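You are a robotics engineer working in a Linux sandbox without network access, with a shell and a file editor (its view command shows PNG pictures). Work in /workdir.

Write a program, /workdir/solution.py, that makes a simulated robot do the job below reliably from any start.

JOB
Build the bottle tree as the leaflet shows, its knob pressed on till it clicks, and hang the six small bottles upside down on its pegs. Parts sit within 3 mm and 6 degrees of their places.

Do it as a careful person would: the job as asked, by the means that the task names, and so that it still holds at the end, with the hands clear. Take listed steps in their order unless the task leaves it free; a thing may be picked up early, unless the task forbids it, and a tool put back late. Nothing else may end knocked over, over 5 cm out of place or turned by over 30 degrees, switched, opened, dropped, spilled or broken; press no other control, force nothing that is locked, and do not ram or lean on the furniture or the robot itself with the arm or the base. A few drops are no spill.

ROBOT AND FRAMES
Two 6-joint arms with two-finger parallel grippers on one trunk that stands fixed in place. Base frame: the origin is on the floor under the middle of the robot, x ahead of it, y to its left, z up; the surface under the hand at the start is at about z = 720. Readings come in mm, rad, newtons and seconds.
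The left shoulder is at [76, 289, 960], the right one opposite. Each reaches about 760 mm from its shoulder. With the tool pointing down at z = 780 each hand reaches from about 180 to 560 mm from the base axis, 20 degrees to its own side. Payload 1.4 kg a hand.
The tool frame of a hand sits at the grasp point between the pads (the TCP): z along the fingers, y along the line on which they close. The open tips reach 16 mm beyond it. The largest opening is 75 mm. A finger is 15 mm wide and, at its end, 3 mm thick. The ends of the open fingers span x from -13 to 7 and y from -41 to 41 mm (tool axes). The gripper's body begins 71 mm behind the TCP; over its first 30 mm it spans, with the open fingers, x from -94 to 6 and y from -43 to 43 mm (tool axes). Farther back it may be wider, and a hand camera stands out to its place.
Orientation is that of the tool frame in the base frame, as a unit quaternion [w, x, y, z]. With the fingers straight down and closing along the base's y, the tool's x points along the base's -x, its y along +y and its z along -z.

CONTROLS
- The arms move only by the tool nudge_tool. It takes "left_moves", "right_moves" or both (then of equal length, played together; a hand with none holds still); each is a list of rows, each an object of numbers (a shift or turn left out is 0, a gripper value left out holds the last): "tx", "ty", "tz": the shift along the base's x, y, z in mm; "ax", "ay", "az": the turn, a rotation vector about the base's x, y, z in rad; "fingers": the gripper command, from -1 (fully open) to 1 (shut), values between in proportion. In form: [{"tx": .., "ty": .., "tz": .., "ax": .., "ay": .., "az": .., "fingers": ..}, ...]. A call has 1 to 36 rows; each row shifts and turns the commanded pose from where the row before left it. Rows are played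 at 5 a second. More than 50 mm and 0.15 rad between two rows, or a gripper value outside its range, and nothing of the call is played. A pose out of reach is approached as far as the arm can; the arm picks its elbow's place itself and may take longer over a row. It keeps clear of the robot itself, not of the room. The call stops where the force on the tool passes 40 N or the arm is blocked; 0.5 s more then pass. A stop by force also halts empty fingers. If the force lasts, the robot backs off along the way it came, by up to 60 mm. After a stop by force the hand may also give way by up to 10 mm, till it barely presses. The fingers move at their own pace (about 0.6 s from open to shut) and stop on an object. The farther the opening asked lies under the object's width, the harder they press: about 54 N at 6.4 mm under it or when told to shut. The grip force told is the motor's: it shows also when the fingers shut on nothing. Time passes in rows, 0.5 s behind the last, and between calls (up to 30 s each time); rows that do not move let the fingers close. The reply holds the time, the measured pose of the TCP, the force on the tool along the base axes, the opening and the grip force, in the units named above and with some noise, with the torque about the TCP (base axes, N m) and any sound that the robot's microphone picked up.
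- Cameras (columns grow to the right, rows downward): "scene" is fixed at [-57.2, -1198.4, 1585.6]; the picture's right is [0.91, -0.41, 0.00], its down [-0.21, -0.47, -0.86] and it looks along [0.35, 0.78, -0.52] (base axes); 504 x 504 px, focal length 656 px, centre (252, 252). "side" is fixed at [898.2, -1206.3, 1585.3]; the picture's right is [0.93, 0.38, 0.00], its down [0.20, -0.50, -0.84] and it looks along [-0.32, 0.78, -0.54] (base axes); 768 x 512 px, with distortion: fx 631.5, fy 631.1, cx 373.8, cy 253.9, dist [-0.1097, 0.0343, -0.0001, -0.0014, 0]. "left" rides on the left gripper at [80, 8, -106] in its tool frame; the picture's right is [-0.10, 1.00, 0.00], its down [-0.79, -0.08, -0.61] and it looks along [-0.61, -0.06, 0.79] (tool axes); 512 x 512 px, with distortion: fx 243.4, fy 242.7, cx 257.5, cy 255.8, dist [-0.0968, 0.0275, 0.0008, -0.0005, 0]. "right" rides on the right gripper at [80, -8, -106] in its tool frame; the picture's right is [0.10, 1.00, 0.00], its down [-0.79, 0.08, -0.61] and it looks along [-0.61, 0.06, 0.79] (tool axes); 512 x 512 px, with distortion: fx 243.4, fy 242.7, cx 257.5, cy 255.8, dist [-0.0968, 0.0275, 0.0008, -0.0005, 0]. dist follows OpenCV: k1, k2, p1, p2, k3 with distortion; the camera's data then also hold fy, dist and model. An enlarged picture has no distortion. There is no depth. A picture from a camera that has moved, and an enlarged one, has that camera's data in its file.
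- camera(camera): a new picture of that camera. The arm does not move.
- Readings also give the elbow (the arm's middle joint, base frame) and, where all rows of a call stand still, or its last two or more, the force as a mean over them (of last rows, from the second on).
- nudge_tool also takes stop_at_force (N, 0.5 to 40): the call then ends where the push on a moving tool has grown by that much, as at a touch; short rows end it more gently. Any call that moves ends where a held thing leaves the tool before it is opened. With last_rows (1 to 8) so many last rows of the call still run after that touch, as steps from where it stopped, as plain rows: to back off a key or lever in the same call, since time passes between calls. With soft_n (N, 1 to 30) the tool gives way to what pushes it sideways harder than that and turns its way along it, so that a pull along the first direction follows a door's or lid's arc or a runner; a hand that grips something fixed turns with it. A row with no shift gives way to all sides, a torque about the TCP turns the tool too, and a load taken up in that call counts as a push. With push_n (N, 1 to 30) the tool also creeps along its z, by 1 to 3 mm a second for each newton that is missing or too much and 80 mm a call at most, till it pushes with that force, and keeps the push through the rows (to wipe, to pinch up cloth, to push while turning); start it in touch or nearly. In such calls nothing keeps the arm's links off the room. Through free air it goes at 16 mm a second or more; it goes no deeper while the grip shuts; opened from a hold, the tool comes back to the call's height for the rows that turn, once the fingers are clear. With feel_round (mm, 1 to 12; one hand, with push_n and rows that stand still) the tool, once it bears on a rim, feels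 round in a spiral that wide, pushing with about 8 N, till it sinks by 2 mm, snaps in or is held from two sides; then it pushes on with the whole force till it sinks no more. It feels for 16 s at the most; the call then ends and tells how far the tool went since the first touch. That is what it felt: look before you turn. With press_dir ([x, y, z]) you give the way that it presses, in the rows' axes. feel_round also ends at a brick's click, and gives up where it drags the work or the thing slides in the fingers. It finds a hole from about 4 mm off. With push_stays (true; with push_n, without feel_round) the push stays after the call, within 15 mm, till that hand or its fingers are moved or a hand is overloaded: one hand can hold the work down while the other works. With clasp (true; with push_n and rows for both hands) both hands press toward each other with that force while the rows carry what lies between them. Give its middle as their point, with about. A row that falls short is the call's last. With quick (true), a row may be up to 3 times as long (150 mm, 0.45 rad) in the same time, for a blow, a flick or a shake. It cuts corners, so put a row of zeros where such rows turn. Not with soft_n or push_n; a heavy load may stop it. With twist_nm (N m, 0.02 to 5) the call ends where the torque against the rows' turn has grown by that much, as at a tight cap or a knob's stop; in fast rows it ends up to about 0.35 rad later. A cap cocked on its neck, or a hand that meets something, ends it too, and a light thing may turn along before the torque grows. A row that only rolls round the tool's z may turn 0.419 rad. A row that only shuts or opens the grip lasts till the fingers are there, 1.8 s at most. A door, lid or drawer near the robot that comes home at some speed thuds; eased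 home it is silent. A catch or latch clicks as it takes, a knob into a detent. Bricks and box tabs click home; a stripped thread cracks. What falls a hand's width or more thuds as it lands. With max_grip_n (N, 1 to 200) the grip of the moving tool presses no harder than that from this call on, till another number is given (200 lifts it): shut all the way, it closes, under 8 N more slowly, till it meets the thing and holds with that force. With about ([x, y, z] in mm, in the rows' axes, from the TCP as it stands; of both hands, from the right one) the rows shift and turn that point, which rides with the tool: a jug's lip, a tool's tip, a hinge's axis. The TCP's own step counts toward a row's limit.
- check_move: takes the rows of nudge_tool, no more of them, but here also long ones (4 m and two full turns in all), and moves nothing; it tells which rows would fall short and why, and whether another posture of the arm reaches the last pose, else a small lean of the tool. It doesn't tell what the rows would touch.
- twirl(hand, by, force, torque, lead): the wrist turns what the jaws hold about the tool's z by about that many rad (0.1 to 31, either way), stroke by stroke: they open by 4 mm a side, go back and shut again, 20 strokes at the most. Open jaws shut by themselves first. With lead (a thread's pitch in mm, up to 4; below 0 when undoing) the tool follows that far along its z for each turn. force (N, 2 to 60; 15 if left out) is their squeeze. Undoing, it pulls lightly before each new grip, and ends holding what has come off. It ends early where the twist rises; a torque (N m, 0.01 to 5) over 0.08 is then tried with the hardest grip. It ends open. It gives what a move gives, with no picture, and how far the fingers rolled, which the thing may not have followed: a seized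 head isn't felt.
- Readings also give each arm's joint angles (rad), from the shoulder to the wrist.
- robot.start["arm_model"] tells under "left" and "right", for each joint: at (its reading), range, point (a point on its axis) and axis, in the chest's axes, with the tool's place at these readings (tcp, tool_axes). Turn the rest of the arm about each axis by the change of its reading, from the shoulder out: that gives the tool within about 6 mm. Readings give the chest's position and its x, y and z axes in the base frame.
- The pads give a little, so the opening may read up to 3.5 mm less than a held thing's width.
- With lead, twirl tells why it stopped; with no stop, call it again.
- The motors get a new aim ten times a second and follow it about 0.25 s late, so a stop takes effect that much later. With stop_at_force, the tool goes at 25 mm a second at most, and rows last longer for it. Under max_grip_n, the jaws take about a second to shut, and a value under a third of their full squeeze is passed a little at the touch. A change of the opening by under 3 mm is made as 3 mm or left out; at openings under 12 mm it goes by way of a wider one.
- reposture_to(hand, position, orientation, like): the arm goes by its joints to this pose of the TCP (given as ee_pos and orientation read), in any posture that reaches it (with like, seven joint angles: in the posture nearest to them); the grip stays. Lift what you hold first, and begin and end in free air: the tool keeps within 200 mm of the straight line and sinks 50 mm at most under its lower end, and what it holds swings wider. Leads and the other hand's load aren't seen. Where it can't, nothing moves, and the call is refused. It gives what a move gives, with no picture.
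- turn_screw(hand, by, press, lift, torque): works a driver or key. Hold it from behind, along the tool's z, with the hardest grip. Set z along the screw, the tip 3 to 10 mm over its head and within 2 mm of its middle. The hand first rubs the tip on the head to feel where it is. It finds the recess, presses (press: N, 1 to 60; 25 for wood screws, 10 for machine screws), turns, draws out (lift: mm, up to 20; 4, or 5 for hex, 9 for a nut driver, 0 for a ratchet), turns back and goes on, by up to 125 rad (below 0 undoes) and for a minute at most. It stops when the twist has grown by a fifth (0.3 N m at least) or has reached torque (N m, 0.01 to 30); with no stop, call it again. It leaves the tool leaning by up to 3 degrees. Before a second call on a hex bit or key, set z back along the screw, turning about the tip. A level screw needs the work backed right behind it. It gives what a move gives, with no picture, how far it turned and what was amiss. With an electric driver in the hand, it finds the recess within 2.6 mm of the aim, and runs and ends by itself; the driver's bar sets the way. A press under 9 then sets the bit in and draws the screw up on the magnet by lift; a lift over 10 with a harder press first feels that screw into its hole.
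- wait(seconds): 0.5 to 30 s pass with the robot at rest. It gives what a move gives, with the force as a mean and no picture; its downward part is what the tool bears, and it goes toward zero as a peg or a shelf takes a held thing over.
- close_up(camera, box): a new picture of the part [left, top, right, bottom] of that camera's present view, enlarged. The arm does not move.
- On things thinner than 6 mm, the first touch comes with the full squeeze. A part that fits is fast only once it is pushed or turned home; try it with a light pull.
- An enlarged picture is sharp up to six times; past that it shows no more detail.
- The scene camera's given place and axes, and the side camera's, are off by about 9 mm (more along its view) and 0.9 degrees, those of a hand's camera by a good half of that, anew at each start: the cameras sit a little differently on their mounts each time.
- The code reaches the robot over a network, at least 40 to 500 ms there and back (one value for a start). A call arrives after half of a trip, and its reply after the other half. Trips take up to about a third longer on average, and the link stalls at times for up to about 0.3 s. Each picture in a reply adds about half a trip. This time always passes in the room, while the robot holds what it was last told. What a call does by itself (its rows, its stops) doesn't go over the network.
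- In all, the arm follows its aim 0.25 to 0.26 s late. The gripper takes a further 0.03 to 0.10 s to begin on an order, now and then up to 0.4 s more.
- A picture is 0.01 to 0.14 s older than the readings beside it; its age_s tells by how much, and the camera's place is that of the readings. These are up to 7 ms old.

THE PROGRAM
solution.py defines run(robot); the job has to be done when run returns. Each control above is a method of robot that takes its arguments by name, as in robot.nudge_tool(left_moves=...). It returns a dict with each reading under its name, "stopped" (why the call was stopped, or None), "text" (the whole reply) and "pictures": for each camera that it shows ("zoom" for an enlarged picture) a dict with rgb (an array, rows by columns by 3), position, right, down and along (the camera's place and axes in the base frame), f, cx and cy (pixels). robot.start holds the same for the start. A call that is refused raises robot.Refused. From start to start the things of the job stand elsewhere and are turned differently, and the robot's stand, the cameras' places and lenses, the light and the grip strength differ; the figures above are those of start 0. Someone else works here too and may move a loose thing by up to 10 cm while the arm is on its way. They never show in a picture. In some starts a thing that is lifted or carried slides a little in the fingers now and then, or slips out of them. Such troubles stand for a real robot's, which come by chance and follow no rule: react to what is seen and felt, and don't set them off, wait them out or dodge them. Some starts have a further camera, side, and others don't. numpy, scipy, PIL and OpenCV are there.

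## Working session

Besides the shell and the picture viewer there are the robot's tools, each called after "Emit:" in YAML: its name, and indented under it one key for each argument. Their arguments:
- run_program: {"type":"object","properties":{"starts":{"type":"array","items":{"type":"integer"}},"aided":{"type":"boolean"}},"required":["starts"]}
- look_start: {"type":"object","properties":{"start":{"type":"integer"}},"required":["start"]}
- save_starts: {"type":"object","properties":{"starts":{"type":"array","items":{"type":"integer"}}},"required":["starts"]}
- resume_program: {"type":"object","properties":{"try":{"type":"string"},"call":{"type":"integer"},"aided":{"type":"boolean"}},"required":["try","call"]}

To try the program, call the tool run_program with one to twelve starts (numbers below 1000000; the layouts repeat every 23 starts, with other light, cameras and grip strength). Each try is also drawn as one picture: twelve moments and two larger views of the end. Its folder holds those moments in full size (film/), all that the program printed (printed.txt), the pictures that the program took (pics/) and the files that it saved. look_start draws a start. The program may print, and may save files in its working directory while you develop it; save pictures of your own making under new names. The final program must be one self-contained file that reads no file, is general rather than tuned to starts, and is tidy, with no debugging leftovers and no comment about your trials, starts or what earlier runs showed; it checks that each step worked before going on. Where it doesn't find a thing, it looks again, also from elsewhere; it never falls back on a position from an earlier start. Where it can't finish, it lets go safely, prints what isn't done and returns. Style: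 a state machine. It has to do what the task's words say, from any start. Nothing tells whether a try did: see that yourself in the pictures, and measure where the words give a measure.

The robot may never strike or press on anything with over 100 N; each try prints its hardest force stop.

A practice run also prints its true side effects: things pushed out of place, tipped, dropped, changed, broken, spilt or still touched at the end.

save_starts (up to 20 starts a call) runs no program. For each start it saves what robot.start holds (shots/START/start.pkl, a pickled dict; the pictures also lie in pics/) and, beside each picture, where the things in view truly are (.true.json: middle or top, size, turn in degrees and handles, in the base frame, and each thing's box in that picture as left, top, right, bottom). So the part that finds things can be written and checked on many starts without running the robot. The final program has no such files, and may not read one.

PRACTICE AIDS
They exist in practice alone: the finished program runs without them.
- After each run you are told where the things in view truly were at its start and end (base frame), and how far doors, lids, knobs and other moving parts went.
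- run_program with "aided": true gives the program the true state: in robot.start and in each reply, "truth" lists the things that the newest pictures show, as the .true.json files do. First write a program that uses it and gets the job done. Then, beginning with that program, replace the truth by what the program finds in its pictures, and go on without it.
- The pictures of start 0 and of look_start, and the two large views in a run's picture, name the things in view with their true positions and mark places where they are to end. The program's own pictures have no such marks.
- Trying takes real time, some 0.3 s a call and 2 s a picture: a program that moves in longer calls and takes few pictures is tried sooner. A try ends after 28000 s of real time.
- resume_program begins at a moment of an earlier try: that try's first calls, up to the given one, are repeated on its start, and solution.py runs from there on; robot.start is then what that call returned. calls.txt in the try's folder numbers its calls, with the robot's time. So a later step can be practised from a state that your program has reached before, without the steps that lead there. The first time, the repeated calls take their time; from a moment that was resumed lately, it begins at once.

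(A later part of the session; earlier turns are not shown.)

```bash
cd /workdir; cat runs/014_start6/log.txt | cut -c1-220 | sed -n '120,400p' | grep -v nudge | awk '/miss/{m=$0; next} {if(m){print m " | " $0; m=""} else print}' | sed 's/sd \[[^]]*\]//' | cut -c1-170
```

```text
  miss [-1.5 -1.8 22.5 -0.4  0.1 -0. ]  |     want 19.7 F in seat [-0.5 -0.3  5.3] dq [ 1.8 -6.5 -4.2  4.1  3.  -0.4]
  miss [-1.5 -1.8 22.4 -0.3  0.1 -0.1]  |     want 19.5 F in seat [-0.5 -1.   6.4] dq [ 2.8 -6.1 -4.3  3.9 -1.2  3.6]
  miss [-1.6 -2.3 22.5 -0.5  0.1 -0.3]  |     want 19.4 F in seat [-1.  0.  5.] dq [ 2.9 -8.5 -1.1 -1.2  0.9  2.9]
  miss [-1.5 -1.9 22.4 -0.4  0.1 -0.2]  |     want 19.5 F in seat [-0.4 -0.9  6. ] dq [ 2.8 -7.6 -2.6  3.1  0.5 -0.3]
  miss [-1.8 -2.5 22.2 -0.6  0.2 -0.1]  |     want 19.4 F in seat [ 0.1 -0.   6.6] dq [ 2.5 -7.7  0.6 -5.3  1.6 -1.3]
  miss [-1.9 -2.5 22.3 -0.6  0.2 -0.2]  |     want 19.2 F in seat [3.4 5.8 3. ] dq [ 3.3 -8.3 -0.2 -4.3 -0.9  0.2]
  miss [-1.7 -2.4 22.3 -0.5  0.1 -0.3]  |     want 19.3 F in seat [0.2 0.6 4.1] dq [ 3.  -7.3 -1.3 -2.6  0.   3.6]
  miss [-1.3 -2.4 22.1 -0.6  0.2 -0.1]  |     want 19.3 F in seat [-0.2  0.4  4.6] dq [ 2.3 -7.9  1.5 -5.9  3.3 -2.4]
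  miss [-1.8 -2.8 22.4 -0.6  0.2 -0.2]  |     want 19.1 F in seat [2.2 4.7 2.3] dq [ 2.4 -7.4 -2.7 -0.8  1.7  1.4]
  miss [-1.5 -2.4 22.2 -0.5  0.1 -0.2]  |     want 19.4 F in seat [-0.8 -2.1  4.5] dq [ 2.6 -6.  -2.6 -0.8 -0.3  3.4]
  miss [-1.7 -2.5 22.2 -0.5  0.1 -0.2]  |     want 19.2 F in seat [ 0.  -0.5  4.2] dq [ 1.8 -7.  -2.1 -2.   3.8  0.9]
  miss [-1.6 -2.3 22.1 -0.5  0.1 -0.2]  |     want 19.2 F in seat [-0.5 -1.9  4.3] dq [ 2.3 -6.4 -2.4 -0.3  1.8  0.5]
  miss [-1.6 -2.5 22.  -0.6  0.2 -0.1]  |     want 19.1 F in seat [-1.3 -0.9  6. ] dq [ 2.  -7.7 -0.7 -3.4  3.8 -0.9]
  miss [-1.5 -2.3 21.9 -0.5  0.1 -0.2]  |     want 19.0 F in seat [0.2 0.1 4.2] dq [ 2.6 -7.3 -0.8 -2.2  0.9  2.7]
  miss [-1.5 -2.4 21.9 -0.5  0.1 -0.1]  |     want 18.9 F in seat [-0.6 -0.7  4.6] dq [ 2.5 -7.6 -1.  -1.8  2.3  0. ]
    want 18.9 F in seat [-1.2 -0.5  4.7] dq [ 2.5 -7.5 -0.9 -1.9  2.2  0.1]
  #259 look left f686 foot0:q0.91d2e(3,-0,0) tier0:q0.80d2 knob0:q0.88d2 peg3:q0.89s19 peg2:q0.85s17e(5,0,1)
  miss [-0.5 -3.  23.1 -0.7  0.2 -0.3]  | == approach @260 x x left trial2
  #262 look left f243 foot0:q0.87s8e(5,-1,-0) tier0:q0.91 bott1:q0.96 knob0:q0.96 peg2:q0.92d3e(4,-1,0) peg3:q0.90
  miss [-5.  -0.1 57.5 -0.6  1.  -0.4]  |   #264 look right f1338 foot0:q0.98e(4,-1,-0) tier0:q0.88 knob0:q0.31 peg1:q1.00 peg2:q0.85s14d2e(5,-2,-0)
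  #265 look scene f2745 foot0:q0.86e(4,-1,-0) tier0:q0.67 knob0:q0.91 peg3:q0.40s12
  #266 look side f3788 foot0:q0.94e(4,-0,-0) tier0:q0.87 knob0:q0.91 peg0:q1.00 peg1:q1.00 peg3:q1.00 peg2:q0.96s8e(4,-1,0)
  #267 look left f741 foot0:q0.94e(4,-0,-0) tier0:q0.82 knob0:q0.93 peg3:q0.85s15 peg2:q0.93e(4,-0,-0)
  trim [-0.6 -1.8  6.7  1.4 -0.1 -0.2] -> [ 0.1 -0.9 -0.2  1.4 -0.4  1.8]
  #271 look left f723 foot0:q0.93e(4,-0,0) tier0:q0.81 knob0:q0.90 peg3:q0.81s10 peg2:q0.87e(4,0,-0)
  miss [ 0.2 -0.6 31.7  1.3 -0.4  1.7]  | == enter
  miss [ 1.2  3.4 29.4  0.4 -0.2  0.3]  |     want 29.7 F in seat [-0.9 -6.3 -1.7] dq [-1.8 -4.1  2.1 11.9  1.9 -1. ]
  miss [-1.6 -1.  28.5 -0.2  0.1 -0.2]  |     want 27.4 F in seat [-0.4 -0.1  2. ] dq [-1.6 -3.  -1.7 -1.3  1.5  1.4]
  miss [-1.2 -0.6 27.3 -0.2  0.2 -0. ]  |     want 26.5 F in seat [-1.6 -1.3  3.8] dq [-0.3 -3.2  2.  -3.9 -1.5 -5.1]
  miss [-1.1 -0.7 26.1 -0.3 -0.  -0.2]  |     want 25.3 F in seat [3.4 4.6 1.9] dq [-2.2 -3.4 -0.3 -1.2  3.8  3.1]
  miss [-1.3 -0.8 25.  -0.3  0.2  0. ]  |     want 24.1 F in seat [-1.3  0.6  2.3] dq [ 1.8 -4.4  4.  -6.6  3.  -5.8]
  miss [-1.2  0.3 23.8 -0.   0.1 -0.1]  |     want 23.0 F in seat [3.1 5.8 1.3] dq [-2.6 -3.9  0.7  1.4 -4.   0.2]
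  miss [-0.5 -0.4 23.  -0.2 -0.  -0. ]  |     want 21.8 F in seat [ 0.6 -0.3  2.7] dq [ 0.1 -3.9  0.1  1.4  3.3  0.2]
  miss [-0.9 -0.5 22.5 -0.1  0.1 -0.1]  |     want 21.0 F in seat [-1.2  0.5  3.3] dq [ 1.7 -4.2 -0.4  1.3 -4.8 -1.1]
  miss [-0.4 -1.1 22.5 -0.4 -0.  -0. ]  |     want 20.5 F in seat [-0.4  0.1  3.8] dq [ 0.6 -6.8  0.9  0.8  5.9 -0.8]
  miss [-1.2 -1.3 22.6 -0.3  0.  -0.1]  |     want 20.5 F in seat [2.1 5.4 2.9] dq [ 1.5 -5.6 -2.5  2.8  1.2  0.3]
  miss [-1.6 -0.7 22.3 -0.2  0.2 -0.2]  |     want 20.6 F in seat [-1.2 -0.8  3.6] dq [ 1.6 -5.4  0.7 -1.2 -1.   1.4]
  miss [-1.5 -1.  22.5 -0.3  0.1 -0.1]  |     want 20.3 F in seat [1.3 3.3 3.1] dq [ 0.8 -6.2 -2.2  4.   2.9 -1.1]
  miss [-1.3 -0.7 22.4 -0.2  0.1 -0.1]  |     want 20.5 F in seat [-0.8  0.3  4.6] dq [ 0.7 -5.9 -0.3  1.2 -2.1  1.8]
  miss [-1.3 -1.  22.3 -0.3  0.1 -0.2]  |     want 20.4 F in seat [ 0.3 -0.2  5.9] dq [ 1.8 -6.3  1.6 -2.5  0.3  0.3]
  miss [-1.5 -1.2 22.3 -0.1  0.1 -0. ]  |     want 20.3 F in seat [2.9 5.4 1.4] dq [ 2.2 -3.5 -7.1  8.3  0.1 -0. ]
  miss [-1.4 -1.2 22.1 -0.2  0.1 -0.1]  |     want 20.3 F in seat [-0.8 -1.5  5.3] dq [ 1.2 -3.5 -4.2  3.3 -0.7 -0.7]
  miss [-1.1 -2.1 21.9 -0.5  0.1 -0.2]  |     want 20.1 F in seat [-0.9 -1.2  7.6] dq [ 1.5 -5.2  0.8 -5.   3.8  0.8]
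  miss [-1.3 -1.8 22.1 -0.3  0.1 -0.1]  |     want 19.9 F in seat [3.7 5.8 2.6] dq [ 2.  -4.3 -3.9  1.5 -1.2 -1. ]
  miss [-1.2 -2.  22.  -0.4  0.1 -0.2]  |     want 20.1 F in seat [-1.3 -1.3  5.7] dq [ 1.3 -4.7  0.1 -5.2  1.8  3.3]
  miss [-1.4 -1.6 21.8 -0.3  0.2 -0.2]  |     want 20.0 F in seat [-0.2  0.7  4.8] dq [ 2.6 -4.5 -0.  -4.2 -0.7 -0.9]
  miss [-1.2 -1.8 21.7 -0.4  0.1 -0.2]  |     want 19.8 F in seat [-0.  -0.2  4.3] dq [ 2.8 -4.6  0.2 -4.1  3.1  0.9]
  miss [-1.4 -1.8 21.7 -0.3  0.2 -0.2]  |     want 19.7 F in seat [1.7 3.5 4.1] dq [ 3.2 -4.2 -1.9 -1.8 -3.6  1.6]
  #294 look left f681 foot0:q0.93e(3,0,0) tier0:q0.79s9 knob0:q0.88 peg3:q0.87s16 peg2:q0.91e(5,-0,-0)
  miss [-0.8 -2.2 22.4 -0.4  0.2 -0.2]  | == approach @295 x x left trial3
  #297 look left f243 foot0:q0.94e(5,-0,-0) hold0:q1.00 tier0:q0.92 bott1:q0.94 knob0:q0.92 peg2:q0.88s12e(4,0,-0) peg3:q0.89
  miss [-0.9  1.  58.3  0.3  0.1 -0.1]  |   #299 look right f1337 foot0:q0.99e(5,-0,-0) tier0:q0.86 knob0:q0.38 peg1:q1.00 peg2:q0.78e(4,1,-1)
  #300 look scene f2745 foot0:q0.92e(5,0,-0) tier0:q0.94 knob0:q0.95 peg3:q0.76
  #301 look side f3788 foot0:q0.95e(5,0,-0) tier0:q0.88 knob0:q0.92 peg0:q1.00 peg1:q1.00 peg3:q1.00 peg2:q0.97e(4,1,-1)
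  #302 look left f732 foot0:q0.91e(5,0,-0) tier0:q0.86 knob0:q0.94 peg3:q0.84 peg2:q0.92e(4,1,-1)
  trim [-1.2 -1.2  6.4  0.   0.1 -0.3] -> [-0.1 -0.3  2.7  0.3  0.1 -0.1]
  #305 look left f721 foot0:q0.93e(5,0,-0) tier0:q0.84 knob0:q0.90 peg3:q0.82 peg2:q0.91e(5,2,-0)
  miss [-0.3  0.7 34.2  0.4 -0.1 -0.5]  | == enter
  miss [-0.1  1.5 28.7  0.2  0.1 -0.1]  |     want 29.2 F in seat [ 0.1 -0.9  2.6] dq [ 0.3 -0.4  2.5 -0.4 -5.   1.4]
  miss [-0.5  0.3 23.8  0.1  0.2  0.1]  |     want 23.7 F in seat [-1.5 -1.2  3.8] dq [ 0.8 -0.6  0.7 -0.7 -2.9 -2.3]
  miss [-1.  -1.3 22.8 -0.3  0.2  0.1]  |     want 18.8 F in seat [-0.9  0.3  7.5] dq [  5.6 -10.5  -0.5   5.4  -3.3  -1. ]
  miss [-0.9 -1.4 22.6 -0.3  0.2  0.1]  |     want 17.8 F in seat [-0.8  0.9  6.2] dq [  6.7 -12.1  -2.9  10.3  -3.5   2.1]
  miss [-0.9 -1.5 22.5 -0.3  0.2  0.1]  |     want 17.6 F in seat [-0.1 -0.2  7. ] dq [  7.1 -12.2  -3.4  11.   -3.8   1.2]
  miss [-1.  -1.6 22.5 -0.3  0.2  0.1]  |     want 17.5 F in seat [-0.3 -0.5  8. ] dq [  7.3 -11.8  -4.5  11.7  -4.    1.4]
  miss [-0.8 -1.8 22.4 -0.4  0.1  0.1]  |     want 17.5 F in seat [-0.2 -0.   7.6] dq [  6.3 -12.8  -2.6   9.1  -1.5  -0.7]
  miss [-1.1 -2.2 22.3 -0.5  0.2 -0. ]  |     want 17.4 F in seat [-0.9 -0.6  6.7] dq [  7.  -13.9  -0.2   4.4  -3.7   1.5]
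  miss [-1.2 -2.4 22.4 -0.6  0.2  0. ]  |     want 17.3 F in seat [1.4 1.2 5.8] dq [  5.8 -13.6  -1.9   6.6  -0.1  -0.6]
  miss [-1.3 -2.7 22.2 -0.6  0.2 -0.1]  |     want 17.4 F in seat [-0.4  0.4  7.2] dq [  6.3 -13.1   0.5   1.3  -4.1   4.6]
  miss [-2.1 -2.9 22.2 -0.7  0.3 -0.2]  |     want 17.2 F in seat [2.  4.8 5.6] dq [  8.3 -12.6  -0.6   0.4  -3.4   0.6]
  miss [-1.8 -2.7 22.2 -0.6  0.3 -0.2]  |     want 17.2 F in seat [-0.3  0.6  5.1] dq [  7.4 -12.8  -0.2   1.9  -1.8   2.5]
  miss [-1.8 -2.9 22.1 -0.6  0.3 -0.2]  |     want 17.2 F in seat [0.2 2.1 6.8] dq [  7.4 -11.9  -1.7   2.5  -3.7   2. ]
  miss [-1.5 -3.1 22.1 -0.7  0.2 -0.1]  |     want 17.1 F in seat [-0.7  0.7  8.5] dq [  6.3 -12.   -1.8   3.5  -0.4   0.6]
  miss [-1.5 -3.1 22.2 -0.7  0.2 -0.1]  |     want 17.1 F in seat [-1.  -0.4  5.7] dq [  6.2 -12.1  -2.    3.7  -0.7   1.3]
  miss [-1.6 -3.2 22.  -0.7  0.3 -0.2]  |     want 17.2 F in seat [-1.9  0.2  7.6] dq [  6.9 -12.8   1.5  -2.6  -2.8   2.3]
  miss [-1.6 -3.1 22.2 -0.7  0.2 -0.1]  |     want 17.0 F in seat [4.  5.  4.3] dq [  6.8 -12.3  -2.6   4.2  -0.1   1.2]
  miss [-1.6 -3.2 22.  -0.8  0.3 -0.2]  |     want 17.2 F in seat [-0.7  0.5  8. ] dq [  7.3 -12.3   1.9  -3.5  -3.1   2.3]
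  miss [-1.8 -3.3 22.1 -0.7  0.3 -0.2]  |     want 17.0 F in seat [3.3 4.7 4.3] dq [  7.9 -12.4  -1.1   1.   -2.3   0.3]
  miss [-1.4 -3.  22.1 -0.7  0.2 -0.1]  |     want 17.1 F in seat [ 0.3 -0.1  6.1] dq [  6.1 -12.6  -0.5   1.7   0.9   1.4]
  miss [-1.3 -3.3 22.  -0.8  0.2 -0.1]  |     want 17.1 F in seat [-0.4  0.4  6.6] dq [  5.9 -13.2   1.3  -1.9   0.5   0.8]
  miss [-1.5 -3.1 22.  -0.7  0.2 -0.1]  |     want 17.0 F in seat [4.  5.5 3.6] dq [  6.7 -13.7   1.1  -0.7  -3.8  -0.5]
  #328 look left f672 foot0:q0.91e(4,-0,-0) tier0:q0.78 knob0:q0.89 peg3:q0.83s12 peg2:q0.87e(5,-0,0)
```

```bash
cd /workdir; cat src/1_geometry.py src/2_shapes.py
```

```text
"""Builds the bottle tree as its leaflet shows and hangs the six bottles on its pegs.

The arms and cameras are not where they are read to be, so one Kalman filter holds their errors
together with the poses of all things, and every picture is matched against models of the parts.
A state machine works through the leaflet on top of that. Lengths are in mm, angles in rad.
"""
from dataclasses import dataclass, replace

import cv2
import numpy as np
from scipy.linalg import block_diag
from scipy.sparse.csgraph import dijkstra
from scipy.spatial import ConvexHull
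from scipy.spatial.transform import Rotation

# ------------------------------------------------------------------------------------- geometry

TABLE = 720.0
UP = np.array([0.0, 0.0, 1.0])
DEG = np.pi / 180


def norm(v):
    return np.linalg.norm(v, axis=-1)


def unit(v):
    v = np.asarray(v, float)
    return v / np.maximum(norm(v), 1e-12)[..., None]


def wrap(angle, period=2 * np.pi):
    return (angle + period / 2) % period - period / 2


def ramp(value, low, high):
    return np.clip((value - low) / (high - low), 0, 1)


def pose(axes=np.eye(3), place=(0, 0, 0)):
    """4 x 4 poses; like most of this section it takes whole arrays of them."""
    axes, place = np.asarray(axes, float), np.asarray(place, float)
    T = np.zeros(np.broadcast_shapes(axes.shape[:-2], place.shape[:-1]) + (4, 4))
    T[..., :3, :3], T[..., :3, 3], T[..., 3, 3] = axes, place, 1
    return T


def shift(x=0.0, y=0.0, z=0.0):
    return pose(place=np.stack(np.broadcast_arrays(x, y, z), -1))


def spin(axis, angle):
    """Turn about axis 0, 1 or 2."""
    angle = np.asarray(angle, float)
    T = np.zeros(angle.shape + (4, 4))
    i, j = (axis + 1) % 3, (axis + 2) % 3
    T[..., axis, axis] = T[..., 3, 3] = 1
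    T[..., i, i] = T[..., j, j] = np.cos(angle)
    T[..., j, i], T[..., i, j] = np.sin(angle), -np.sin(angle)
    return T


def inverse(T):
    axes = np.swapaxes(T[..., :3, :3], -1, -2)
    return pose(axes, -(axes @ T[..., :3, 3:])[..., 0])


def carry(T, points):
    """Points of the frame T, given in the frame around it."""
    place = T[..., None, :3, 3] if T.ndim > 2 else T[:3, 3]
    return np.asarray(points, float) @ np.swapaxes(T[..., :3, :3], -1, -2) + place


def pose_of_step(step):
    """A step is a shift and a rotation vector."""
    return pose(Rotation.from_rotvec(step[..., 3:]).as_matrix(), step[..., :3])


def step_of_pose(T):
    return np.concatenate([T[..., :3, 3], Rotation.from_matrix(T[..., :3, :3]).as_rotvec()], -1)


def adjoint(T):
    """Takes a small step in the frame T to the same motion in the frame around it."""
    axes = T[:3, :3]
    return np.block([[axes, np.cross(T[:3, 3], axes.T).T], [np.zeros((3, 3)), axes]])


def angle_between(a, b):
    return np.arccos(np.clip((unit(a) * unit(b)).sum(-1), -1, 1))


def yaw_of(T):
    return np.arctan2(T[..., 1, 0], T[..., 0, 0])


def spread(*sigmas):
    """Covariance of independent errors."""
    return np.diag(np.square(np.hstack(sigmas).astype(float)))


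FLIP = spin(0, np.pi)

# ----------------------------------------------------------------------------------- kinematics

SIDE = {'left': 1.0, 'right': -1.0}
OTHER = {'left': 'right', 'right': 'left'}
SHOULDER = {hand: np.array([60.0, 300.0 * side, 960.0]) for hand, side in SIDE.items()}
SHOULDER_LINK, UPPER_ARM, WRIST_LINK = 20.0, 264.0, 74.0
FOREARM = np.array([245.0, 0.0, 60.0])
WRIST_TO_TCP = np.array([44.0, 0.0, 166.3])
TOOL = spin(1, np.pi / 2) @ shift(*WRIST_TO_TCP)
JOINT_AXES = (2, 1, 1, 1, 2, 0)
JOINT_LOW = np.array([-2.58, -1.535, -1.535, -1.535, -1.535, -2.059])
JOINT_HIGH = np.array([2.58, 2.059, 1.483, 1.535, 1.535, 2.059])
LINK_MASSES = ((0.0, (0, 0, 0)), (1.2, (0, 0, 132)), (1.0, (130, 0, 55)), (0.45, (60, 0, 50)),
               (0.35, (20, 0, 0)), (0.75, (81, 0, -9)))


def link_frames(hand, q):
    """The frames behind each of the six joints."""
    q = np.asarray(q, float)
    places = (SHOULDER[hand], (SHOULDER_LINK, 0, 0), (0, 0, UPPER_ARM), FOREARM,
              (WRIST_LINK, 0, 0), (0, 0, 0))
    frames = [np.eye(4)]
    for joint, (axis, place) in enumerate(zip(JOINT_AXES, places)):
        link = spin(axis, q[..., joint])
        link[..., :3, 3] = place
        frames.append(frames[-1] @ link)
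    return frames[1:]


def tool_pose(hand, q):
    return link_frames(hand, q)[-1] @ TOOL


def joints_for(hand, T):
    """Joint angles for tool poses, and the room they leave (below zero: out of reach)."""
    wrist = T[..., :3, 3] - T[..., :3, :3] @ WRIST_TO_TCP - SHOULDER[hand]
    base = np.arctan2(wrist[..., 1], wrist[..., 0])
    M = spin(2, -base)[..., :3, :3] @ T[..., :3, :3] @ TOOL[:3, :3].T
    pitch = np.arctan2(-M[..., 2, 0], M[..., 0, 0])
    out = norm(wrist[..., :2]) - SHOULDER_LINK - WRIST_LINK * np.cos(pitch)
    high = wrist[..., 2] + WRIST_LINK * np.sin(pitch)
    fore = norm(FOREARM)
    stretch = (out ** 2 + high ** 2 - UPPER_ARM ** 2 - fore ** 2) / (2 * UPPER_ARM * fore)
    bend = np.arccos(np.clip(stretch, -1, 1))
    lift = np.arctan2(out, high) - np.arctan2(fore * np.sin(bend), UPPER_ARM + fore * np.cos(bend))
    elbow = bend - np.arctan2(FOREARM[0], FOREARM[2])
    q = np.stack([base, lift, elbow, pitch - lift - elbow, np.arcsin(np.clip(M[..., 1, 0], -1, 1)),
                  np.arctan2(-M[..., 1, 2], M[..., 1, 1])], -1)
    return q, np.minimum(np.minimum(q - JOINT_LOW, JOINT_HIGH - q).min(-1), bend - 0.25)


def joint_steps(hand, q):
    """Columns: the motion that each joint gives the tool, as a small step in the base frame."""
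    frames = link_frames(hand, q)
    axes = np.array([frame[:3, axis] for frame, axis in zip(frames, JOINT_AXES)])
    return np.vstack([np.cross([frame[:3, 3] for frame in frames], axes).T, axes.T])


def gravity_torques(hand, q, load):
    """N m at the joints, with a load in kg between the fingers."""
    frames, steps = link_frames(hand, q), joint_steps(hand, q)
    weights = [(link, mass, carry(frames[link], middle))
               for link, (mass, middle) in enumerate(LINK_MASSES)]
    weights.append((5, load, (frames[5] @ TOOL)[:3, 3]))
    return sum(-0.00981 * mass * (np.r_[UP, np.cross(place, UP)] @ steps) * (np.arange(6) <= link)
               for link, mass, place in weights)


def read_pose(hand, reply):
    w, x, y, z = reply[hand + '_orientation']
    return pose(Rotation.from_quat([x, y, z, w]).as_matrix(), reply[hand + '_ee_pos'])

# --------------------------------------------------------------------------------------- shapes

SAMPLE = 0.5


def sampled(length):
    """Fractions along a line, and for each the widest spacing in mm at which it is used."""
    count = max(int(length / SAMPLE), 1)
    index = np.arange(count) + 4096 - count // 2
    return (np.arange(count) + 0.5) / count, SAMPLE * np.minimum(index & -index, 64)


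def pass_by(origin, points, centres):
    """How closely the rays from the origin to the points pass the centres."""
    rays, centres = points - origin, np.atleast_2d(centres) - origin
    along, lengths = rays @ centres.T, (rays ** 2).sum(1)[:, None]
    part = np.clip(along / lengths, 0, 1)
    return np.sqrt(np.abs((centres ** 2).sum(1) - 2 * part * along + part ** 2 * lengths))


class Shape:
    """A part in its own frame: its outline for the cameras and its solids for the planner.

    lathes: (frame, profile of radius and height, indices of the corners that show as creases).
    hulls: corners of convex pieces. wires: (start, end, normals of the two faces, shows as crease).
    solids: cylinders and rings (frame, outer radius, inner radius, bottom, top).
    period: the turn about z after which it looks the same; 0 if it is round.
    """

    def __init__(self, name, colour, lathes=(), hulls=(), wires=(), solids=(), period=0.0):
        self.name, self.colour, self.period = name, colour, period
        self.edges, self.flanks, self.cones = [], [], []
        for lathe in lathes:
            self.add_lathe(*lathe)
        for start, end, first, second, crease in wires:
            start, line = np.asarray(start, float), np.subtract(end, start)
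            part, spacing = sampled(norm(line))
            self.add_edge(start + np.outer(part, line), unit(line), unit(first), unit(second),
                          True, crease, spacing)
        self.edges = np.vstack(self.edges or [np.zeros((0, 15))])
        self.flanks = np.vstack(self.flanks or [np.zeros((0, 11))])
        self.cones = np.reshape(self.cones, (-1, 9))
        self.hulls = [ConvexHull(corners).equations for corners in hulls]
        self.solids = np.reshape([[*carry(frame, UP * (low + high) / 2), *frame[:3, 2],
                                   (outer - inner) / 2, (outer + inner) / 2, (high - low) / 2]
                                  for frame, outer, inner, low, high in solids], (-1, 9))
        corners = np.vstack([self.edges[:, :3], *hulls])
        self.middle = (corners.min(0) + corners.max(0)) / 2
        self.radius = norm(corners - self.middle).max()

    def add_edge(self, points, tangents, first, second, convex, crease, spacing):
        edge = np.zeros((len(points), 15))
        edge[:, :3], edge[:, 3:6], edge[:, 6:9], edge[:, 9:12] = points, tangents, first, second
        edge[:, 12], edge[:, 13], edge[:, 14] = convex, crease, spacing
        self.edges.append(edge)

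    def add_lathe(self, frame, profile, creases):
        profile, axis = np.array(profile, float), frame[:3, 2]
        lines = np.diff(profile, axis=0)
        normals = unit(lines[:, ::-1] * [1, -1])
        for k, ((radius, height), line, normal) in enumerate(zip(profile, lines, normals)):
            rise = line[1] or 0.01
            self.cones.append([*carry(frame, UP * height), *axis * np.sign(rise), radius,
                               line[0] / abs(rise), abs(rise)])
            if normal[0] > 0.05:
                part, spacing = sampled(norm(line))
                flank = np.zeros((len(part), 11))
                flank[:, :3] = carry(frame, np.outer(height + part * line[1], UP))
                flank[:, 3:6], flank[:, 6], flank[:, 7:9] = axis, radius + part * line[0], normal
                flank[:, 9] = spacing
                self.flanks += [flank + side * np.eye(11)[10] for side in (-1, 1)]
            if k and radius:
                part, spacing = sampled(2 * np.pi * radius)
                out = (frame @ spin(2, 2 * np.pi * part))[:, :3, 0]
                before = normals[k - 1]
                self.add_edge(carry(frame, UP * height) + radius * out, np.cross(axis, out),
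                              before[0] * out + before[1] * axis, normal[0] * out + normal[1] * axis,
                              before[0] * normal[1] > before[1] * normal[0], k in creases, spacing)

    def outline(self, eye, spacing):
        """Points, tangents and normals of the lines that face the eye, and which are silhouettes.

        spacing is the angle between points, seen from the eye.
        """
        edges = self.edges[self.edges[:, 14] >= spacing * norm(self.edges[:, :3] - eye)]
        first, second = [(edges[:, k:k + 3] * (eye - edges[:, :3])).sum(1) > 0 for k in (6, 9)]
        rim = (first != second) & (edges[:, 12] > 0)
        shown = rim | (first & second & (edges[:, 13] > 0))
        edges, rim = edges[shown], rim[shown]

        flanks = self.flanks[self.flanks[:, 9] >= spacing * norm(self.flanks[:, :3] - eye)]
        centre, axis, radius, outward, upward, _, side = np.split(flanks, (3, 6, 7, 8, 9, 10), 1)
        above = ((eye - centre) * axis).sum(1, keepdims=True)
        towards = eye - centre - above * axis
        cosine = (radius - upward / outward * above) / (norm(towards)[:, None] + 1e-9)
        out = cosine * unit(towards) + side * np.sqrt(np.abs(1 - cosine ** 2)) * np.cross(axis, unit(towards))
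        exists = np.abs(cosine[:, 0]) < 1
        return (np.vstack([edges[:, :3], (centre + radius * out)[exists]]),
                np.vstack([edges[:, 3:6], (outward * axis - upward * out)[exists]]),
                np.vstack([unit(edges[:, 6:9] + edges[:, 9:12]), (outward * out + upward * axis)[exists]]),
                np.r_[rim, np.ones(exists.sum(), bool)])

    def hides(self, eye, points):
        """Which of the points lie behind this shape, seen from the eye."""
        hidden = pass_by(eye, points, self.middle)[:, 0] < self.radius
        if not hidden.any():
            return hidden
        rays = points[hidden] - eye
        start, axis = eye - self.cones[:, :3], self.cones[:, 3:6]
        radius, slope, length = self.cones[:, 6:].T
        height, climb = (start * axis).sum(1), rays @ axis.T
        radius = radius + slope * height
        a = (rays ** 2).sum(1)[:, None] - (1 + slope ** 2) * climb ** 2 + 1e-9
        b = rays @ start.T - climb * (height + slope * radius)
        square = b * b - a * ((start ** 2).sum(1) - height ** 2 - radius ** 2)
        hit = np.zeros(len(rays), bool)
        for side in (-1, 1):
            part = (side * np.sqrt(np.abs(square)) - b) / a
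            level = height + part * climb
            hit |= ((square > 0) & (part > 0) & (part < 1) & (level > 0) & (level < length)).any(1)
        for planes in self.hulls:
            rate = rays @ planes[:, :3].T + 1e-12
            part = -(planes[:, :3] @ eye + planes[:, 3]) / rate
            hit |= np.where(rate < 0, part, 0).max(1) < np.where(rate > 0, part, 1).min(1).clip(max=1)
        hidden[hidden] = hit
        return hidden


class Balls:
    """Rows of centre and radius that stand for the arms, which only ever hide things."""

    def __init__(self, balls):
        self.balls = balls

    def hides(self, eye, points):
        return (pass_by(eye, points, self.balls[:, :3]) < self.balls[:, 3]).any(1)


def prism(corners, bottom, top):
    """Hull and wires of an upright prism whose corners run anticlockwise."""
    corners = np.c_[corners, np.zeros(len(corners))]
    ends = np.roll(corners, -1, 0)
    normals = np.cross(ends - corners, UP)
    wires = []
    for start, end, before, normal in zip(corners, ends, np.roll(normals, 1, 0), normals):
        wires += [(start + UP * bottom, start + UP * top, before, normal, False),
                  (start + UP * top, end + UP * top, normal, UP, True),
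                  (start + UP * bottom, end + UP * bottom, normal, -UP, False)]
    return {'hulls': [np.vstack([corners + UP * bottom, corners + UP * top])], 'wires': wires}


def sockets_at(height):
    return [spin(2, k * 120 * DEG) @ shift(48.5, 0, height) @ spin(1, 38 * DEG) for k in range(3)]


HERE = np.eye(4)
COLUMN, COLUMN_TOP, TIER_TOP = 24.0, 110.0, 85.0
PEG_RADIUS, PEG_LENGTH, SOCKET_DEPTH = 7.5, 115.0, 28.0
BOTTLE_LENGTH = 160.0
FOOT_SOCKETS, TIER_SOCKETS = sockets_at(73.3), sockets_at(66.0)
SOCKET = [(0, -58), (10, -58), (13.3, -31), (13.3, -0.8), (12.5, 0), (8.6, 0), (7.6, -1),
          (7.6, -SOCKET_DEPTH), (0, -SOCKET_DEPTH)], (3, 6)
SPIGOT = [carry(spin(2, k * 120 * DEG), (7.6, side * 8.6, 0))[:2] for k in range(3) for side in (-1, 1)]
HOLES = [shift(x, y, 8) for x in (-50, 0, 50) for y in (-25, 25)]

FOOT = Shape(
    'foot', 'red', period=120 * DEG, **prism(SPIGOT, COLUMN_TOP, 128),
    lathes=[(HERE, [(0, 0), (119, 0), (129.3, 22), (126.3, 22), (116, 5), (40, 5), (COLUMN, 16),
                    (COLUMN, COLUMN_TOP - 1.2), (COLUMN - 1.2, COLUMN_TOP), (0, COLUMN_TOP)], (7,))]
    + [(socket, *SOCKET) for socket in FOOT_SOCKETS],
    solids=[(HERE, 120, -120, 0, 5), (HERE, 130, 117, 0, 22), (HERE, 36, -36, 0, 12),
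            (HERE, COLUMN, -COLUMN, 0, COLUMN_TOP), (HERE, 12, -12, COLUMN_TOP, 130)]
    + [(socket, 13.5, -13.5, -45, 0) for socket in FOOT_SOCKETS])
TIER = Shape(
    'upper tier', 'red', period=120 * DEG,
    lathes=[(HERE, [(0, 0), (COLUMN - 1, 0), (COLUMN, 1), (COLUMN, TIER_TOP - 1.2), (COLUMN - 1.2, TIER_TOP),
                    (9, TIER_TOP), (9, 95.5), (7.5, 97), (0, 97)], (3, 6))]
    + [(socket, *SOCKET) for socket in TIER_SOCKETS],
    solids=[(HERE, COLUMN, -COLUMN, 0, TIER_TOP), (HERE, 9, -9, TIER_TOP, 97)]
    + [(socket, 13.5, -13.5, -45, 0) for socket in TIER_SOCKETS])
KNOB = Shape(
    'knob', 'white',
    lathes=[(HERE, [(0, 0), (15, 0), (12.6, 20), (20, 24), (20, 31), (19.3, 33), (17.8, 34.8), (15.4, 36), (0, 36)], ())],
    solids=[(HERE, 15, -15, 0, 22), (HERE, 20, -20, 22, 36)])
PEG = Shape(
    'peg', 'white',
    lathes=[(HERE, [(0, 0), (5, 0), (PEG_RADIUS, 4), (PEG_RADIUS, PEG_LENGTH - 4), (5, PEG_LENGTH),
                    (0, PEG_LENGTH)], ())],
    solids=[(HERE, PEG_RADIUS, -PEG_RADIUS, 0, PEG_LENGTH)])
BOTTLE = Shape(
    'bottle', 'green',
    lathes=[(HERE, [(0, 0), (24.5, 0), (26.5, 2), (26.5, 80), (12.8, 108), (12.8, 153), (13.7, 155),
                    (13.7, 158.5), (12.5, BOTTLE_LENGTH), (0, BOTTLE_LENGTH)], ())],
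    solids=[(HERE, 26.5, -26.5, 0, 84), (HERE, 22, -22, 84, 96), (HERE, 17, -17, 96, 106),
            (HERE, 13.5, -13.5, 106, BOTTLE_LENGTH)])
HOLDER = Shape(
    'peg holder', 'brown', period=180 * DEG, **prism([(70, -45), (70, 45), (-70, 45), (-70, -45)], 0, 40),
    solids=[(shift(x, 0, 0), 45, -45, 0, 40) for x in (-25, 25)]
    + [(shift(x, y, 0), 18, -18, 0, 40) for x in (-56, 0, 56) for y in (-31, 31)])

OPEN = 74.9
FINGER_BACK = np.array([(5.5, 0, 16), (5.5, 2.6, 16), (6.4, 4.2, 4), (7.4, 5.6, -10), (8.4, 10.1, -25),
                        (9.5, 15.3, -40), (10.4, 19.4, -52), (10.9, 19.9, -60)])
FINGER_HEEL = np.array([(5.5, 0, 16), (-5.4, 0, 16.3), (-17.2, 0, 3), (-25.7, 0, -10), (-37, 0, -28)])
FINGERS = {side: Shape('finger', 'black', hulls=[(1, side, 1) * np.vstack(
    [FINGER_BACK[[1, 5]], FINGER_HEEL, [(x, y, -66) for x in (11, -70) for y in (0, 21)]])]) for side in (-1, 1)}
OPEN_FINGERS = Shape('open fingers', 'black', wires=[
    (*(line[k:k + 2] + (0, OPEN / 2, 0)) * (1, side, 1), np.multiply(front, (1, side, 1)),
     np.multiply(back, (1, side, 1)), False)
    for line, front, back in ((FINGER_BACK, (1, 0, -0.1), (0, 0.6, 1)), (FINGER_HEEL, (0, -1, 0), (-0.5, 0, 1)))
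    for k in range(len(line) - 1) for side in (-1, 1)])
PALM = Shape('palm', 'black', hulls=[[(x, y, z) for x in (8, -94) for y in (-45, 45) for z in (-59, -200)]])
FINGER_BALLS = np.array([(x, y, z, radius) for z, y, radius, row in (
    (14.5, 1.3, 1.7, (4, -4)), (8, 1.8, 2.2, (4, -3, -10)), (0, 2.3, 2.7, (4, -6, -16)), (-9, 2.8, 3.3, (4, -9, -22)),
    (-19, 4, 5, (3, -12, -27)), (-30, 6, 7, (2, -16, -34)), (-43, 9, 9, (1, -18, -37, -54)),
    (-57, 12, 12, (0, -21, -42, -63, -84))) for x in row])
PALM_BALLS = np.array([(x, y, -78, 15) for x in (-6, -31, -57, -82) for y in (-31, 0, 31)]
                      + [(-44, 0, z, 31) for z in (-108, -135, -162, -182)] + [(-80, 0, -100, 14)]
                      + [(x, 0, -120, 9) for x in (-5, 15, 35, 55)] + [(72, 0, -119, 13), (88, 0, -117, 23)])
LINK_BALLS = {1: np.array([(0, 0, 130, 38), (0, 0, 200, 38), (0, 0, 264, 45)]),
              2: np.array([(0, 0, 50, 45), (50, 0, 60, 35), (100, 0, 60, 33), (150, 0, 60, 33),
                           (195, 0, 60, 35), (245, 0, 60, 43)]),
              3: np.array([(35, 0, 55, 28), (74, 0, 50, 33), (74, 0, 72, 33)])}


def carry_balls(T, balls):
    centres = carry(T, balls[:, :3])
    return np.concatenate([centres, np.broadcast_to(balls[:, 3:], centres.shape[:-1] + (1,))], -1)


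def hand_balls(opening):
    """The hand in its tool frame, fingers first."""
    return np.vstack([(FINGER_BALLS + (0, opening / 2, 0, 0)) * (1, side, 1, 1) for side in (-1, 1)]
                     + [PALM_BALLS])


def arm_balls(hand, q, tool_balls):
    frames = link_frames(hand, q)
    return np.concatenate([carry_balls(frames[link], balls) for link, balls in LINK_BALLS.items()]
                          + [carry_balls(frames[5] @ TOOL, tool_balls)], -2)


def carry_solids(T, solids):
    return np.hstack([carry(T, solids[:, :3]), solids[:, 3:6] @ T[:3, :3].T, solids[:, 6:]])


def distances(points, solids):
    """Signed distance of each point from the nearest of the solids."""
    centres, axes = solids[:, :3], solids[:, 3:6]
    along = points @ axes.T - (centres * axes).sum(1)
    square = (points ** 2).sum(-1)[..., None] - 2 * points @ centres.T + (centres ** 2).sum(1)
    across = np.abs(np.sqrt(np.abs(square - along ** 2)) - solids[:, 7]) - solids[:, 6]
    along = np.abs(along) - solids[:, 8]
    return (np.maximum(along, across).clip(max=0) + np.hypot(along.clip(0), across.clip(0))).min(-1)
```

```bash
cd /workdir; cat src/3_belief.py src/6_arms.py
```

```text
# --------------------------------------------------------------------------------------- belief

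@dataclass(frozen=True)
class Posture:
    """An arm as read: joint angles, the way each joint last went, opening in mm and load in kg."""
    q: np.ndarray
    sense: np.ndarray
    opening: float
    load: float = 0.0


@dataclass(eq=False)
class Body:
    """A thing or a camera. Its pose is local to its parent: the room (None), a hand or a body."""
    shape: Shape
    local: np.ndarray
    parent: object
    slot: slice
    known: bool = False
    misses: int = 0


JOINT_OFFSET = [0.04] * 6
JOINT_SAG = [1e-5, 0.003, 0.003, 0.005, 0.004, 0.004]
JOINT_LASH = [0.002, 0.0007, 0.0007, 0.0007, 0.0015, 0.0015]
JOINT_SLACK = np.array([0.0015, 0.0015, 0.0015, 0.002, 0.0025, 0.0025])


class Belief:
    """Kalman filter over the errors of the joints and the poses of all bodies.

    A joint's error is an offset, a sag under its torque, a backlash and a slack that is
    forgotten as the arm moves on. A body's error is a small step in its own frame.
    """

    def __init__(self, postures):
        self.cov = np.zeros((0, 0))
        self.bodies = []
        self.errors = {hand: np.zeros(24) for hand in SIDE}
        self.slots = {hand: self.grow(spread(JOINT_OFFSET, JOINT_SAG, JOINT_LASH, JOINT_SLACK))
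                      for hand in SIDE}
        self.postures = dict(postures)
        self.terms, self.joints, self.tools = {}, {}, {}
        self.visit(postures)

    def grow(self, cov):
        first = len(self.cov)
        self.cov = block_diag(self.cov, cov) if first else cov
        return slice(first, len(self.cov))

    def add(self, shape, local, cov, parent=None):
        self.bodies.append(Body(shape, local, parent, self.grow(cov)))
        return self.bodies[-1]

    def things(self, *shapes):
        return [body for body in self.bodies if body.known and (not shapes or body.shape in shapes)]

    @staticmethod
    def error_terms(hand, posture):
        torques = gravity_torques(hand, posture.q, posture.load)
        return np.hstack([np.eye(6), np.diag(torques), np.diag(posture.sense), np.eye(6)])

    def visit(self, postures):
        """The arms now stand like this."""
        for hand, posture in postures.items():
            moved = np.abs(posture.q - self.postures[hand].q)
            self.forget_slack(hand, np.exp(-moved / 0.3 - moved.max() / 1.0))
            self.terms[hand] = self.error_terms(hand, posture)
        self.postures = dict(postures)
        self.correct(np.zeros(len(self.cov)))

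    def forget_slack(self, hand, kept, size=1.0):
        slack = np.arange(self.slots[hand].stop - 6, self.slots[hand].stop)
        self.errors[hand][18:] *= kept
        self.cov[slack] *= kept[:, None]
        self.cov[:, slack] *= kept
        self.cov[slack, slack] += (1 - kept ** 2) * (size * JOINT_SLACK) ** 2

    def correct(self, change):
        for hand in SIDE:
            self.errors[hand] += change[self.slots[hand]]
            self.joints[hand] = self.postures[hand].q + self.terms[hand] @ self.errors[hand]
            self.tools[hand] = tool_pose(hand, self.joints[hand])
        if self.bodies and change.any():
            steps = pose_of_step(np.array([change[body.slot] for body in self.bodies]))
            for body, step in zip(self.bodies, steps):
                body.local = body.local @ step

    def pose(self, node):
        if isinstance(node, Body):
            return self.pose(node.parent) @ node.local
        return self.tools[node] if node else HERE

    def motion(self, node):
        """How the errors move a node, as small steps in the base frame."""
        if isinstance(node, Body):
            motion = self.motion(node.parent)
            motion[:, node.slot] = adjoint(self.pose(node))
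            return motion
        motion = np.zeros((6, len(self.cov)))
        if node:
            motion[:, self.slots[node]] = joint_steps(node, self.joints[node]) @ self.terms[node]
        return motion

    def relation(self, frame, node):
        """The pose of a node in the frame of another, and how the errors change it."""
        T = self.pose(node)
        return inverse(self.pose(frame)) @ T, adjoint(inverse(T)) @ (self.motion(node) - self.motion(frame))

    def doubt(self, frame, node):
        effect = self.relation(frame, node)[1]
        return effect @ self.cov @ effect.T

    def fuse(self, frame, node, T, information, pull=np.zeros(6)):
        """Takes in a measure of node in frame, whose cost is a parabola in the step from T."""
        total = np.zeros(len(self.cov))
        for _ in range(3):
            now, effect = self.relation(frame, node)
            shared = self.cov @ effect.T
            gain = shared @ np.linalg.inv(np.eye(6) + information @ effect @ shared)
            change = gain @ (pull - information @ (step_of_pose(inverse(T) @ now) - effect @ total))
            self.correct(change - total)
            total = change
        self.cov -= gain @ information @ shared.T
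        self.cov = (self.cov + self.cov.T) / 2

    def loosen(self, body, cov):
        self.cov[body.slot, body.slot] += cov

    def attach(self, body, parent):
        """The body stays where it is and moves with a new parent from now on."""
        body.local, effect = self.relation(parent, body)
        body.parent = parent
        self.cov[body.slot] = effect @ self.cov
        self.cov[:, body.slot] = self.cov @ effect.T

    def put(self, body, parent, local, cov):
        """Forgets where the body was."""
        body.parent, body.local, body.known, body.misses = parent, local, True, 0
        self.cov[body.slot] = 0
        self.cov[:, body.slot] = 0
        self.loosen(body, cov)

    def rides_on(self, body, node):
        return body is node or body.parent == node or (isinstance(body.parent, Body)
                                                       and self.rides_on(body.parent, node))

    def riders(self, node):
        return [body for body in self.things() if self.rides_on(body, node)]

    def held(self, hand):
        return next((body for body in self.things() if body.parent == hand), None)
# ----------------------------------------------------------------------------------------- arms

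class Setback(Exception):
    """A step did not go as planned."""


ROW_KEYS = ('tx', 'ty', 'tz', 'ax', 'ay', 'az')
ROW_LIMIT, ROWS_A_CALL = (49.0, 0.148), 36
BRISK, CAREFUL, SLOW = (42.0, 0.125), (18.0, 0.08), (7.0, 0.04)
STIFFNESS = np.array([80.0, 80.0, 80.0, 20.0, 10.0, 10.0])
IDLE_BAND, FRICTION = np.array([0.008, 0.010, 0.010, 0.019, 0.017, 0.016]), 0.144
STEP_SCATTER = np.array([0.0025, 0.006, 0.007, 0.007, 0.004, 0.004])
BACKLASH = 0.0023
JOINT_SETS = (np.arange(64)[:, None] >> np.arange(6)) % 2


def tool_steps(hand, path):
    """Shift and turn of the tool, in the base's axes, between neighbours on a path of joint angles."""
    T = tool_pose(hand, path)
    turns = Rotation.from_matrix(T[1:, :3, :3] @ np.swapaxes(T[:-1, :3, :3], 1, 2)).as_rotvec()
    return np.hstack([np.diff(T[:, :3, 3], axis=0), turns])


def duration(steps, speed):
    return np.maximum(norm(steps[:, :3]) / speed[0], norm(steps[:, 3:]) / speed[1])


def paced(hand, corners, speed):
    """A point for each row along a path through the corners, easing in and out."""
    path = np.vstack([np.linspace(a, b, 12) for a, b in zip(corners, corners[1:])])
    rows = np.maximum(duration(tool_steps(hand, path), speed), np.abs(np.diff(path, axis=0)).max(1) / 0.16)
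    along = np.r_[0, np.cumsum(rows + 1e-9)]
    count = np.arange(1, int(along[-1]) + 4)
    pace = np.cumsum(np.minimum(np.minimum(count, count[::-1]) / 2.5, 1))
    return np.column_stack([np.interp(pace / pace[-1] * along[-1], along, joint) for joint in path.T])


class Arm:
    """One arm in the joint angles of its readings.

    A joint comes to rest short of its aim, by a droop and by a friction band against its way.
    Both are learned from the moves and added to the aims.
    """

    def __init__(self, arms, hand):
        self.arms, self.hand = arms, hand
        self.q = joints_for(hand, read_pose(hand, arms.reply))[0]
        self.aim, self.aim_known = self.q, False
        self.sense, self.droop, self.band = np.zeros(6), np.zeros(6), IDLE_BAND
        self.load = 0.0

    @property
    def opening(self):
        return self.arms.reply[self.hand + '_gripper_width']

    @property
    def grip(self):
        return self.arms.reply[self.hand + '_grip_force']

    def read(self):
        q = joints_for(self.hand, read_pose(self.hand, self.arms.reply))[0]
        self.sense = np.clip(self.sense + (q - self.q) / BACKLASH, -1, 1)
        self.q = q

    def push_aims(self, q, force, point):
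        """What to add to the aims for a force in N at a point."""
        return np.r_[force, np.cross(point, force)] @ joint_steps(self.hand, q) / 1000 / STIFFNESS

    def aims_for(self, q, way):
        band = self.band + FRICTION * np.abs(gravity_torques(self.hand, q, self.load)) / STIFFNESS
        lift = self.push_aims(q, 9.81 * self.load * UP, tool_pose(self.hand, q)[:3, 3])
        return q + self.droop + way * band + lift

    def play(self, aims, opening=None):
        """Sends the aims as rows; a stop raises a Setback."""
        rows = []
        for aim in aims:
            count = 1
            while duration(steps := tool_steps(self.hand, np.linspace(self.aim, aim, count + 1)), ROW_LIMIT).max() > 1:
                count += 1
            rows += [dict(zip(ROW_KEYS, map(float, step))) for step in steps]
            self.aim = aim
        if opening is not None:
            rows[0]['fingers'] = float(1 - 2 * opening / OPEN)
        self.aim_known = False
        for first in range(0, len(rows), ROWS_A_CALL):
            reply = self.arms.call('nudge_tool', **{self.hand + '_moves': rows[first:first + ROWS_A_CALL]})
            if reply['stopped']:
                raise Setback(f'the {self.hand} arm stopped: {reply["stopped"]}')
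        self.aim_known = True

    def follow(self, path, opening=None, free=True, extra=0):
        """Moves through the points of a path, one a row; extra is added to their aims."""
        way = np.clip((path[min(2, len(path) - 1)] - self.q) / 0.001, -1, 1)
        aims = [self.aims_for(self.q, 0.8 * way)]
        for before, q, more in zip([self.q, *path], path, np.broadcast_to(extra, np.shape(path))):
            way = np.clip(way + (q - before) / 0.001, -1, 1)
            aims.append(self.aims_for(q, way) + more)
        far = np.abs(path - self.q).max() > 0.05
        self.play(aims, opening)
        if free:
            short = np.clip(path[-1] - self.q, -0.02, 0.02) * (np.abs(way) == 1)
            self.droop = self.droop + 0.08 * short
            self.band = np.clip(self.band + 0.06 * short * way, 0.3 * IDLE_BAND, 2.5 * IDLE_BAND)
            if far:
                self.sense = np.where(np.abs(way) == 1, way, self.sense)
                self.arms.report()

    def relax(self):
        """Takes off whatever force the aims put on the work."""
        self.play(np.linspace(self.aim, self.aims_for(self.q, 0), 3)[1:])

    def set_fingers(self, opening):
        self.play([self.aim], opening)
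        for _ in range(3):
            before = self.opening
            if abs(before - opening) < 2 or (before > opening and self.grip > 20):
                break
            self.play([self.aim])
            if abs(self.opening - before) < 0.5:
                break

    def jump_to(self, q):
        """Goes to q by the robot's own motion, after which the aim is known again."""
        self.aim = self.aims_for(q, 0)
        T = tool_pose(self.hand, self.aim)
        x, y, z, w = map(float, Rotation.from_matrix(T[:3, :3]).as_quat())
        reply = self.arms.call('reposture_to', hand=self.hand, position=T[:3, 3].tolist(), orientation=[w, x, y, z])
        if reply['stopped']:
            raise Setback(f'the {self.hand} arm stopped: {reply["stopped"]}')
        self.aim_known = True


class Arms(dict):
    """Both arms, the last reply of the robot, and the belief that follows its readings."""

    def __init__(self, robot):
        super().__init__()
        self.robot, self.reply, self.heard = robot, robot.start, ''
        self.update({hand: Arm(self, hand) for hand in SIDE})
        self.belief = Belief(self.postures())

    def call(self, control, **arguments):
        try:
            self.reply = getattr(self.robot, control)(**arguments)
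        except self.robot.Refused as refusal:
            raise Setback(f'the robot refused a move: {refusal}') from refusal
        self.heard += str(self.reply.get('heard') or '')
        for arm in self.values():
            arm.read()
        self.report()
        return self.reply

    def postures(self):
        return {hand: Posture(arm.q, arm.sense, arm.opening, arm.load) for hand, arm in self.items()}

    def report(self):
        self.belief.visit(self.postures())


class Motion:
    """Moves the arms to true poses, as far as the belief knows them."""

    def __init__(self, arms, planner):
        self.arms, self.belief, self.planner = arms, arms.belief, planner

    def as_read(self, hand, path):
        arm, belief = self.arms[hand], self.belief
        sense, result = arm.sense, []
        for before, q in zip([belief.joints[hand], *path], path):
            sense = np.clip(sense + (q - before) / BACKLASH, -1, 1)
            result.append(q - belief.error_terms(hand, Posture(q, sense, 0, arm.load)) @ belief.errors[hand])
        return np.array(result)

    @staticmethod
    def joints(hand, poses):
        q, room = joints_for(hand, poses)
        if np.min(room) < 0:
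            raise Setback(f'the {hand} hand cannot reach there')
        return q

    def travel(self, hand, goal, opening=None):
        arm = self.arms[hand]
        corners = self.planner.way(hand, goal, max(arm.opening, opening or 0))
        arm.follow(self.as_read(hand, paced(hand, corners, BRISK)), opening)

    def park(self, hand):
        rest = self.planner.rest(hand)
        if np.abs(self.belief.joints[hand] - rest).max() > 0.1:
            self.travel(hand, rest)

    def sweep(self, hand, poses, speed, free=True):
        corners = np.vstack([self.belief.joints[hand], self.joints(hand, poses)])
        self.arms[hand].follow(self.as_read(hand, paced(hand, corners, speed)), free=free)

    def slide(self, hand, goal, speed, free=True):
        """Moves the tool to a pose in a straight line."""
        start = self.belief.pose(hand)
        step = step_of_pose(inverse(start) @ goal)
        self.sweep(hand, start @ pose_of_step(np.outer(np.linspace(0.2, 1, 5), step)), speed, free)

    def effects(self, hand, frame):
        """How each joint moves a frame that rides on the tool, as a small step in that frame."""
        return adjoint(inverse(self.belief.pose(hand) @ frame)) @ joint_steps(hand, self.belief.joints[hand])

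    def trim(self, hand, goal, frame, weights, enough):
        """Nudges a frame that rides on the tool onto a goal, with the joints that step most surely."""
        for attempt in range(6):
            error = weights * step_of_pose(inverse(self.belief.pose(hand) @ frame) @ goal)
            effects = weights[:, None] * self.effects(hand, frame)
            moves = (np.linalg.pinv(effects * JOINT_SETS[:, None], 1e-3) @ error) * JOINT_SETS
            misses = norm(error - moves @ effects.T) ** 2 + 0.5 * JOINT_SETS @ (STEP_SCATTER * norm(effects.T)) ** 2
            move = moves[(misses + 100 * norm(moves) ** 2).argmin()]
            if norm(error) < enough * (1 + 0.12 * attempt) or not move.any():
                break
            self.arms[hand].follow(self.as_read(hand, [self.belief.joints[hand] + move]))

    def rub(self, hand, frame, centre, radius, force):
        """Pushes a frame along its -z while the wrist takes it in a spiral round a centre nearby."""
        arm, T = self.arms[hand], self.belief.pose(hand) @ frame
        effects = self.effects(hand, frame)
        wrist = np.array([0, 0, 0, 0.7, 1, 0.5])
        sideways = wrist[:, None] * np.linalg.pinv(effects[:2] * wrist)
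        ahead = -np.linalg.pinv(effects, 1e-4)[:, 2]
        row = np.arange(1, 25 if radius > 1.5 else 13)
        size = radius * np.sqrt(np.sin(np.pi * ramp(row, 0, len(row) - 2)).clip(0))
        spiral = np.outer(ramp(row, 0, 3), centre) + size[:, None] * np.c_[np.cos(row * 0.85), np.sin(row * 0.85)]
        path = arm.q + spiral @ sideways.T + np.outer(ramp(row, 0, 3) + ramp(row, len(row) - 3, len(row)), ahead)
        push = arm.push_aims(arm.q, -force * T[:3, 2], T[:3, 3])
        arm.follow(path, free=False, extra=np.outer(ramp(row, 0, 3 + force / 4), push))
```

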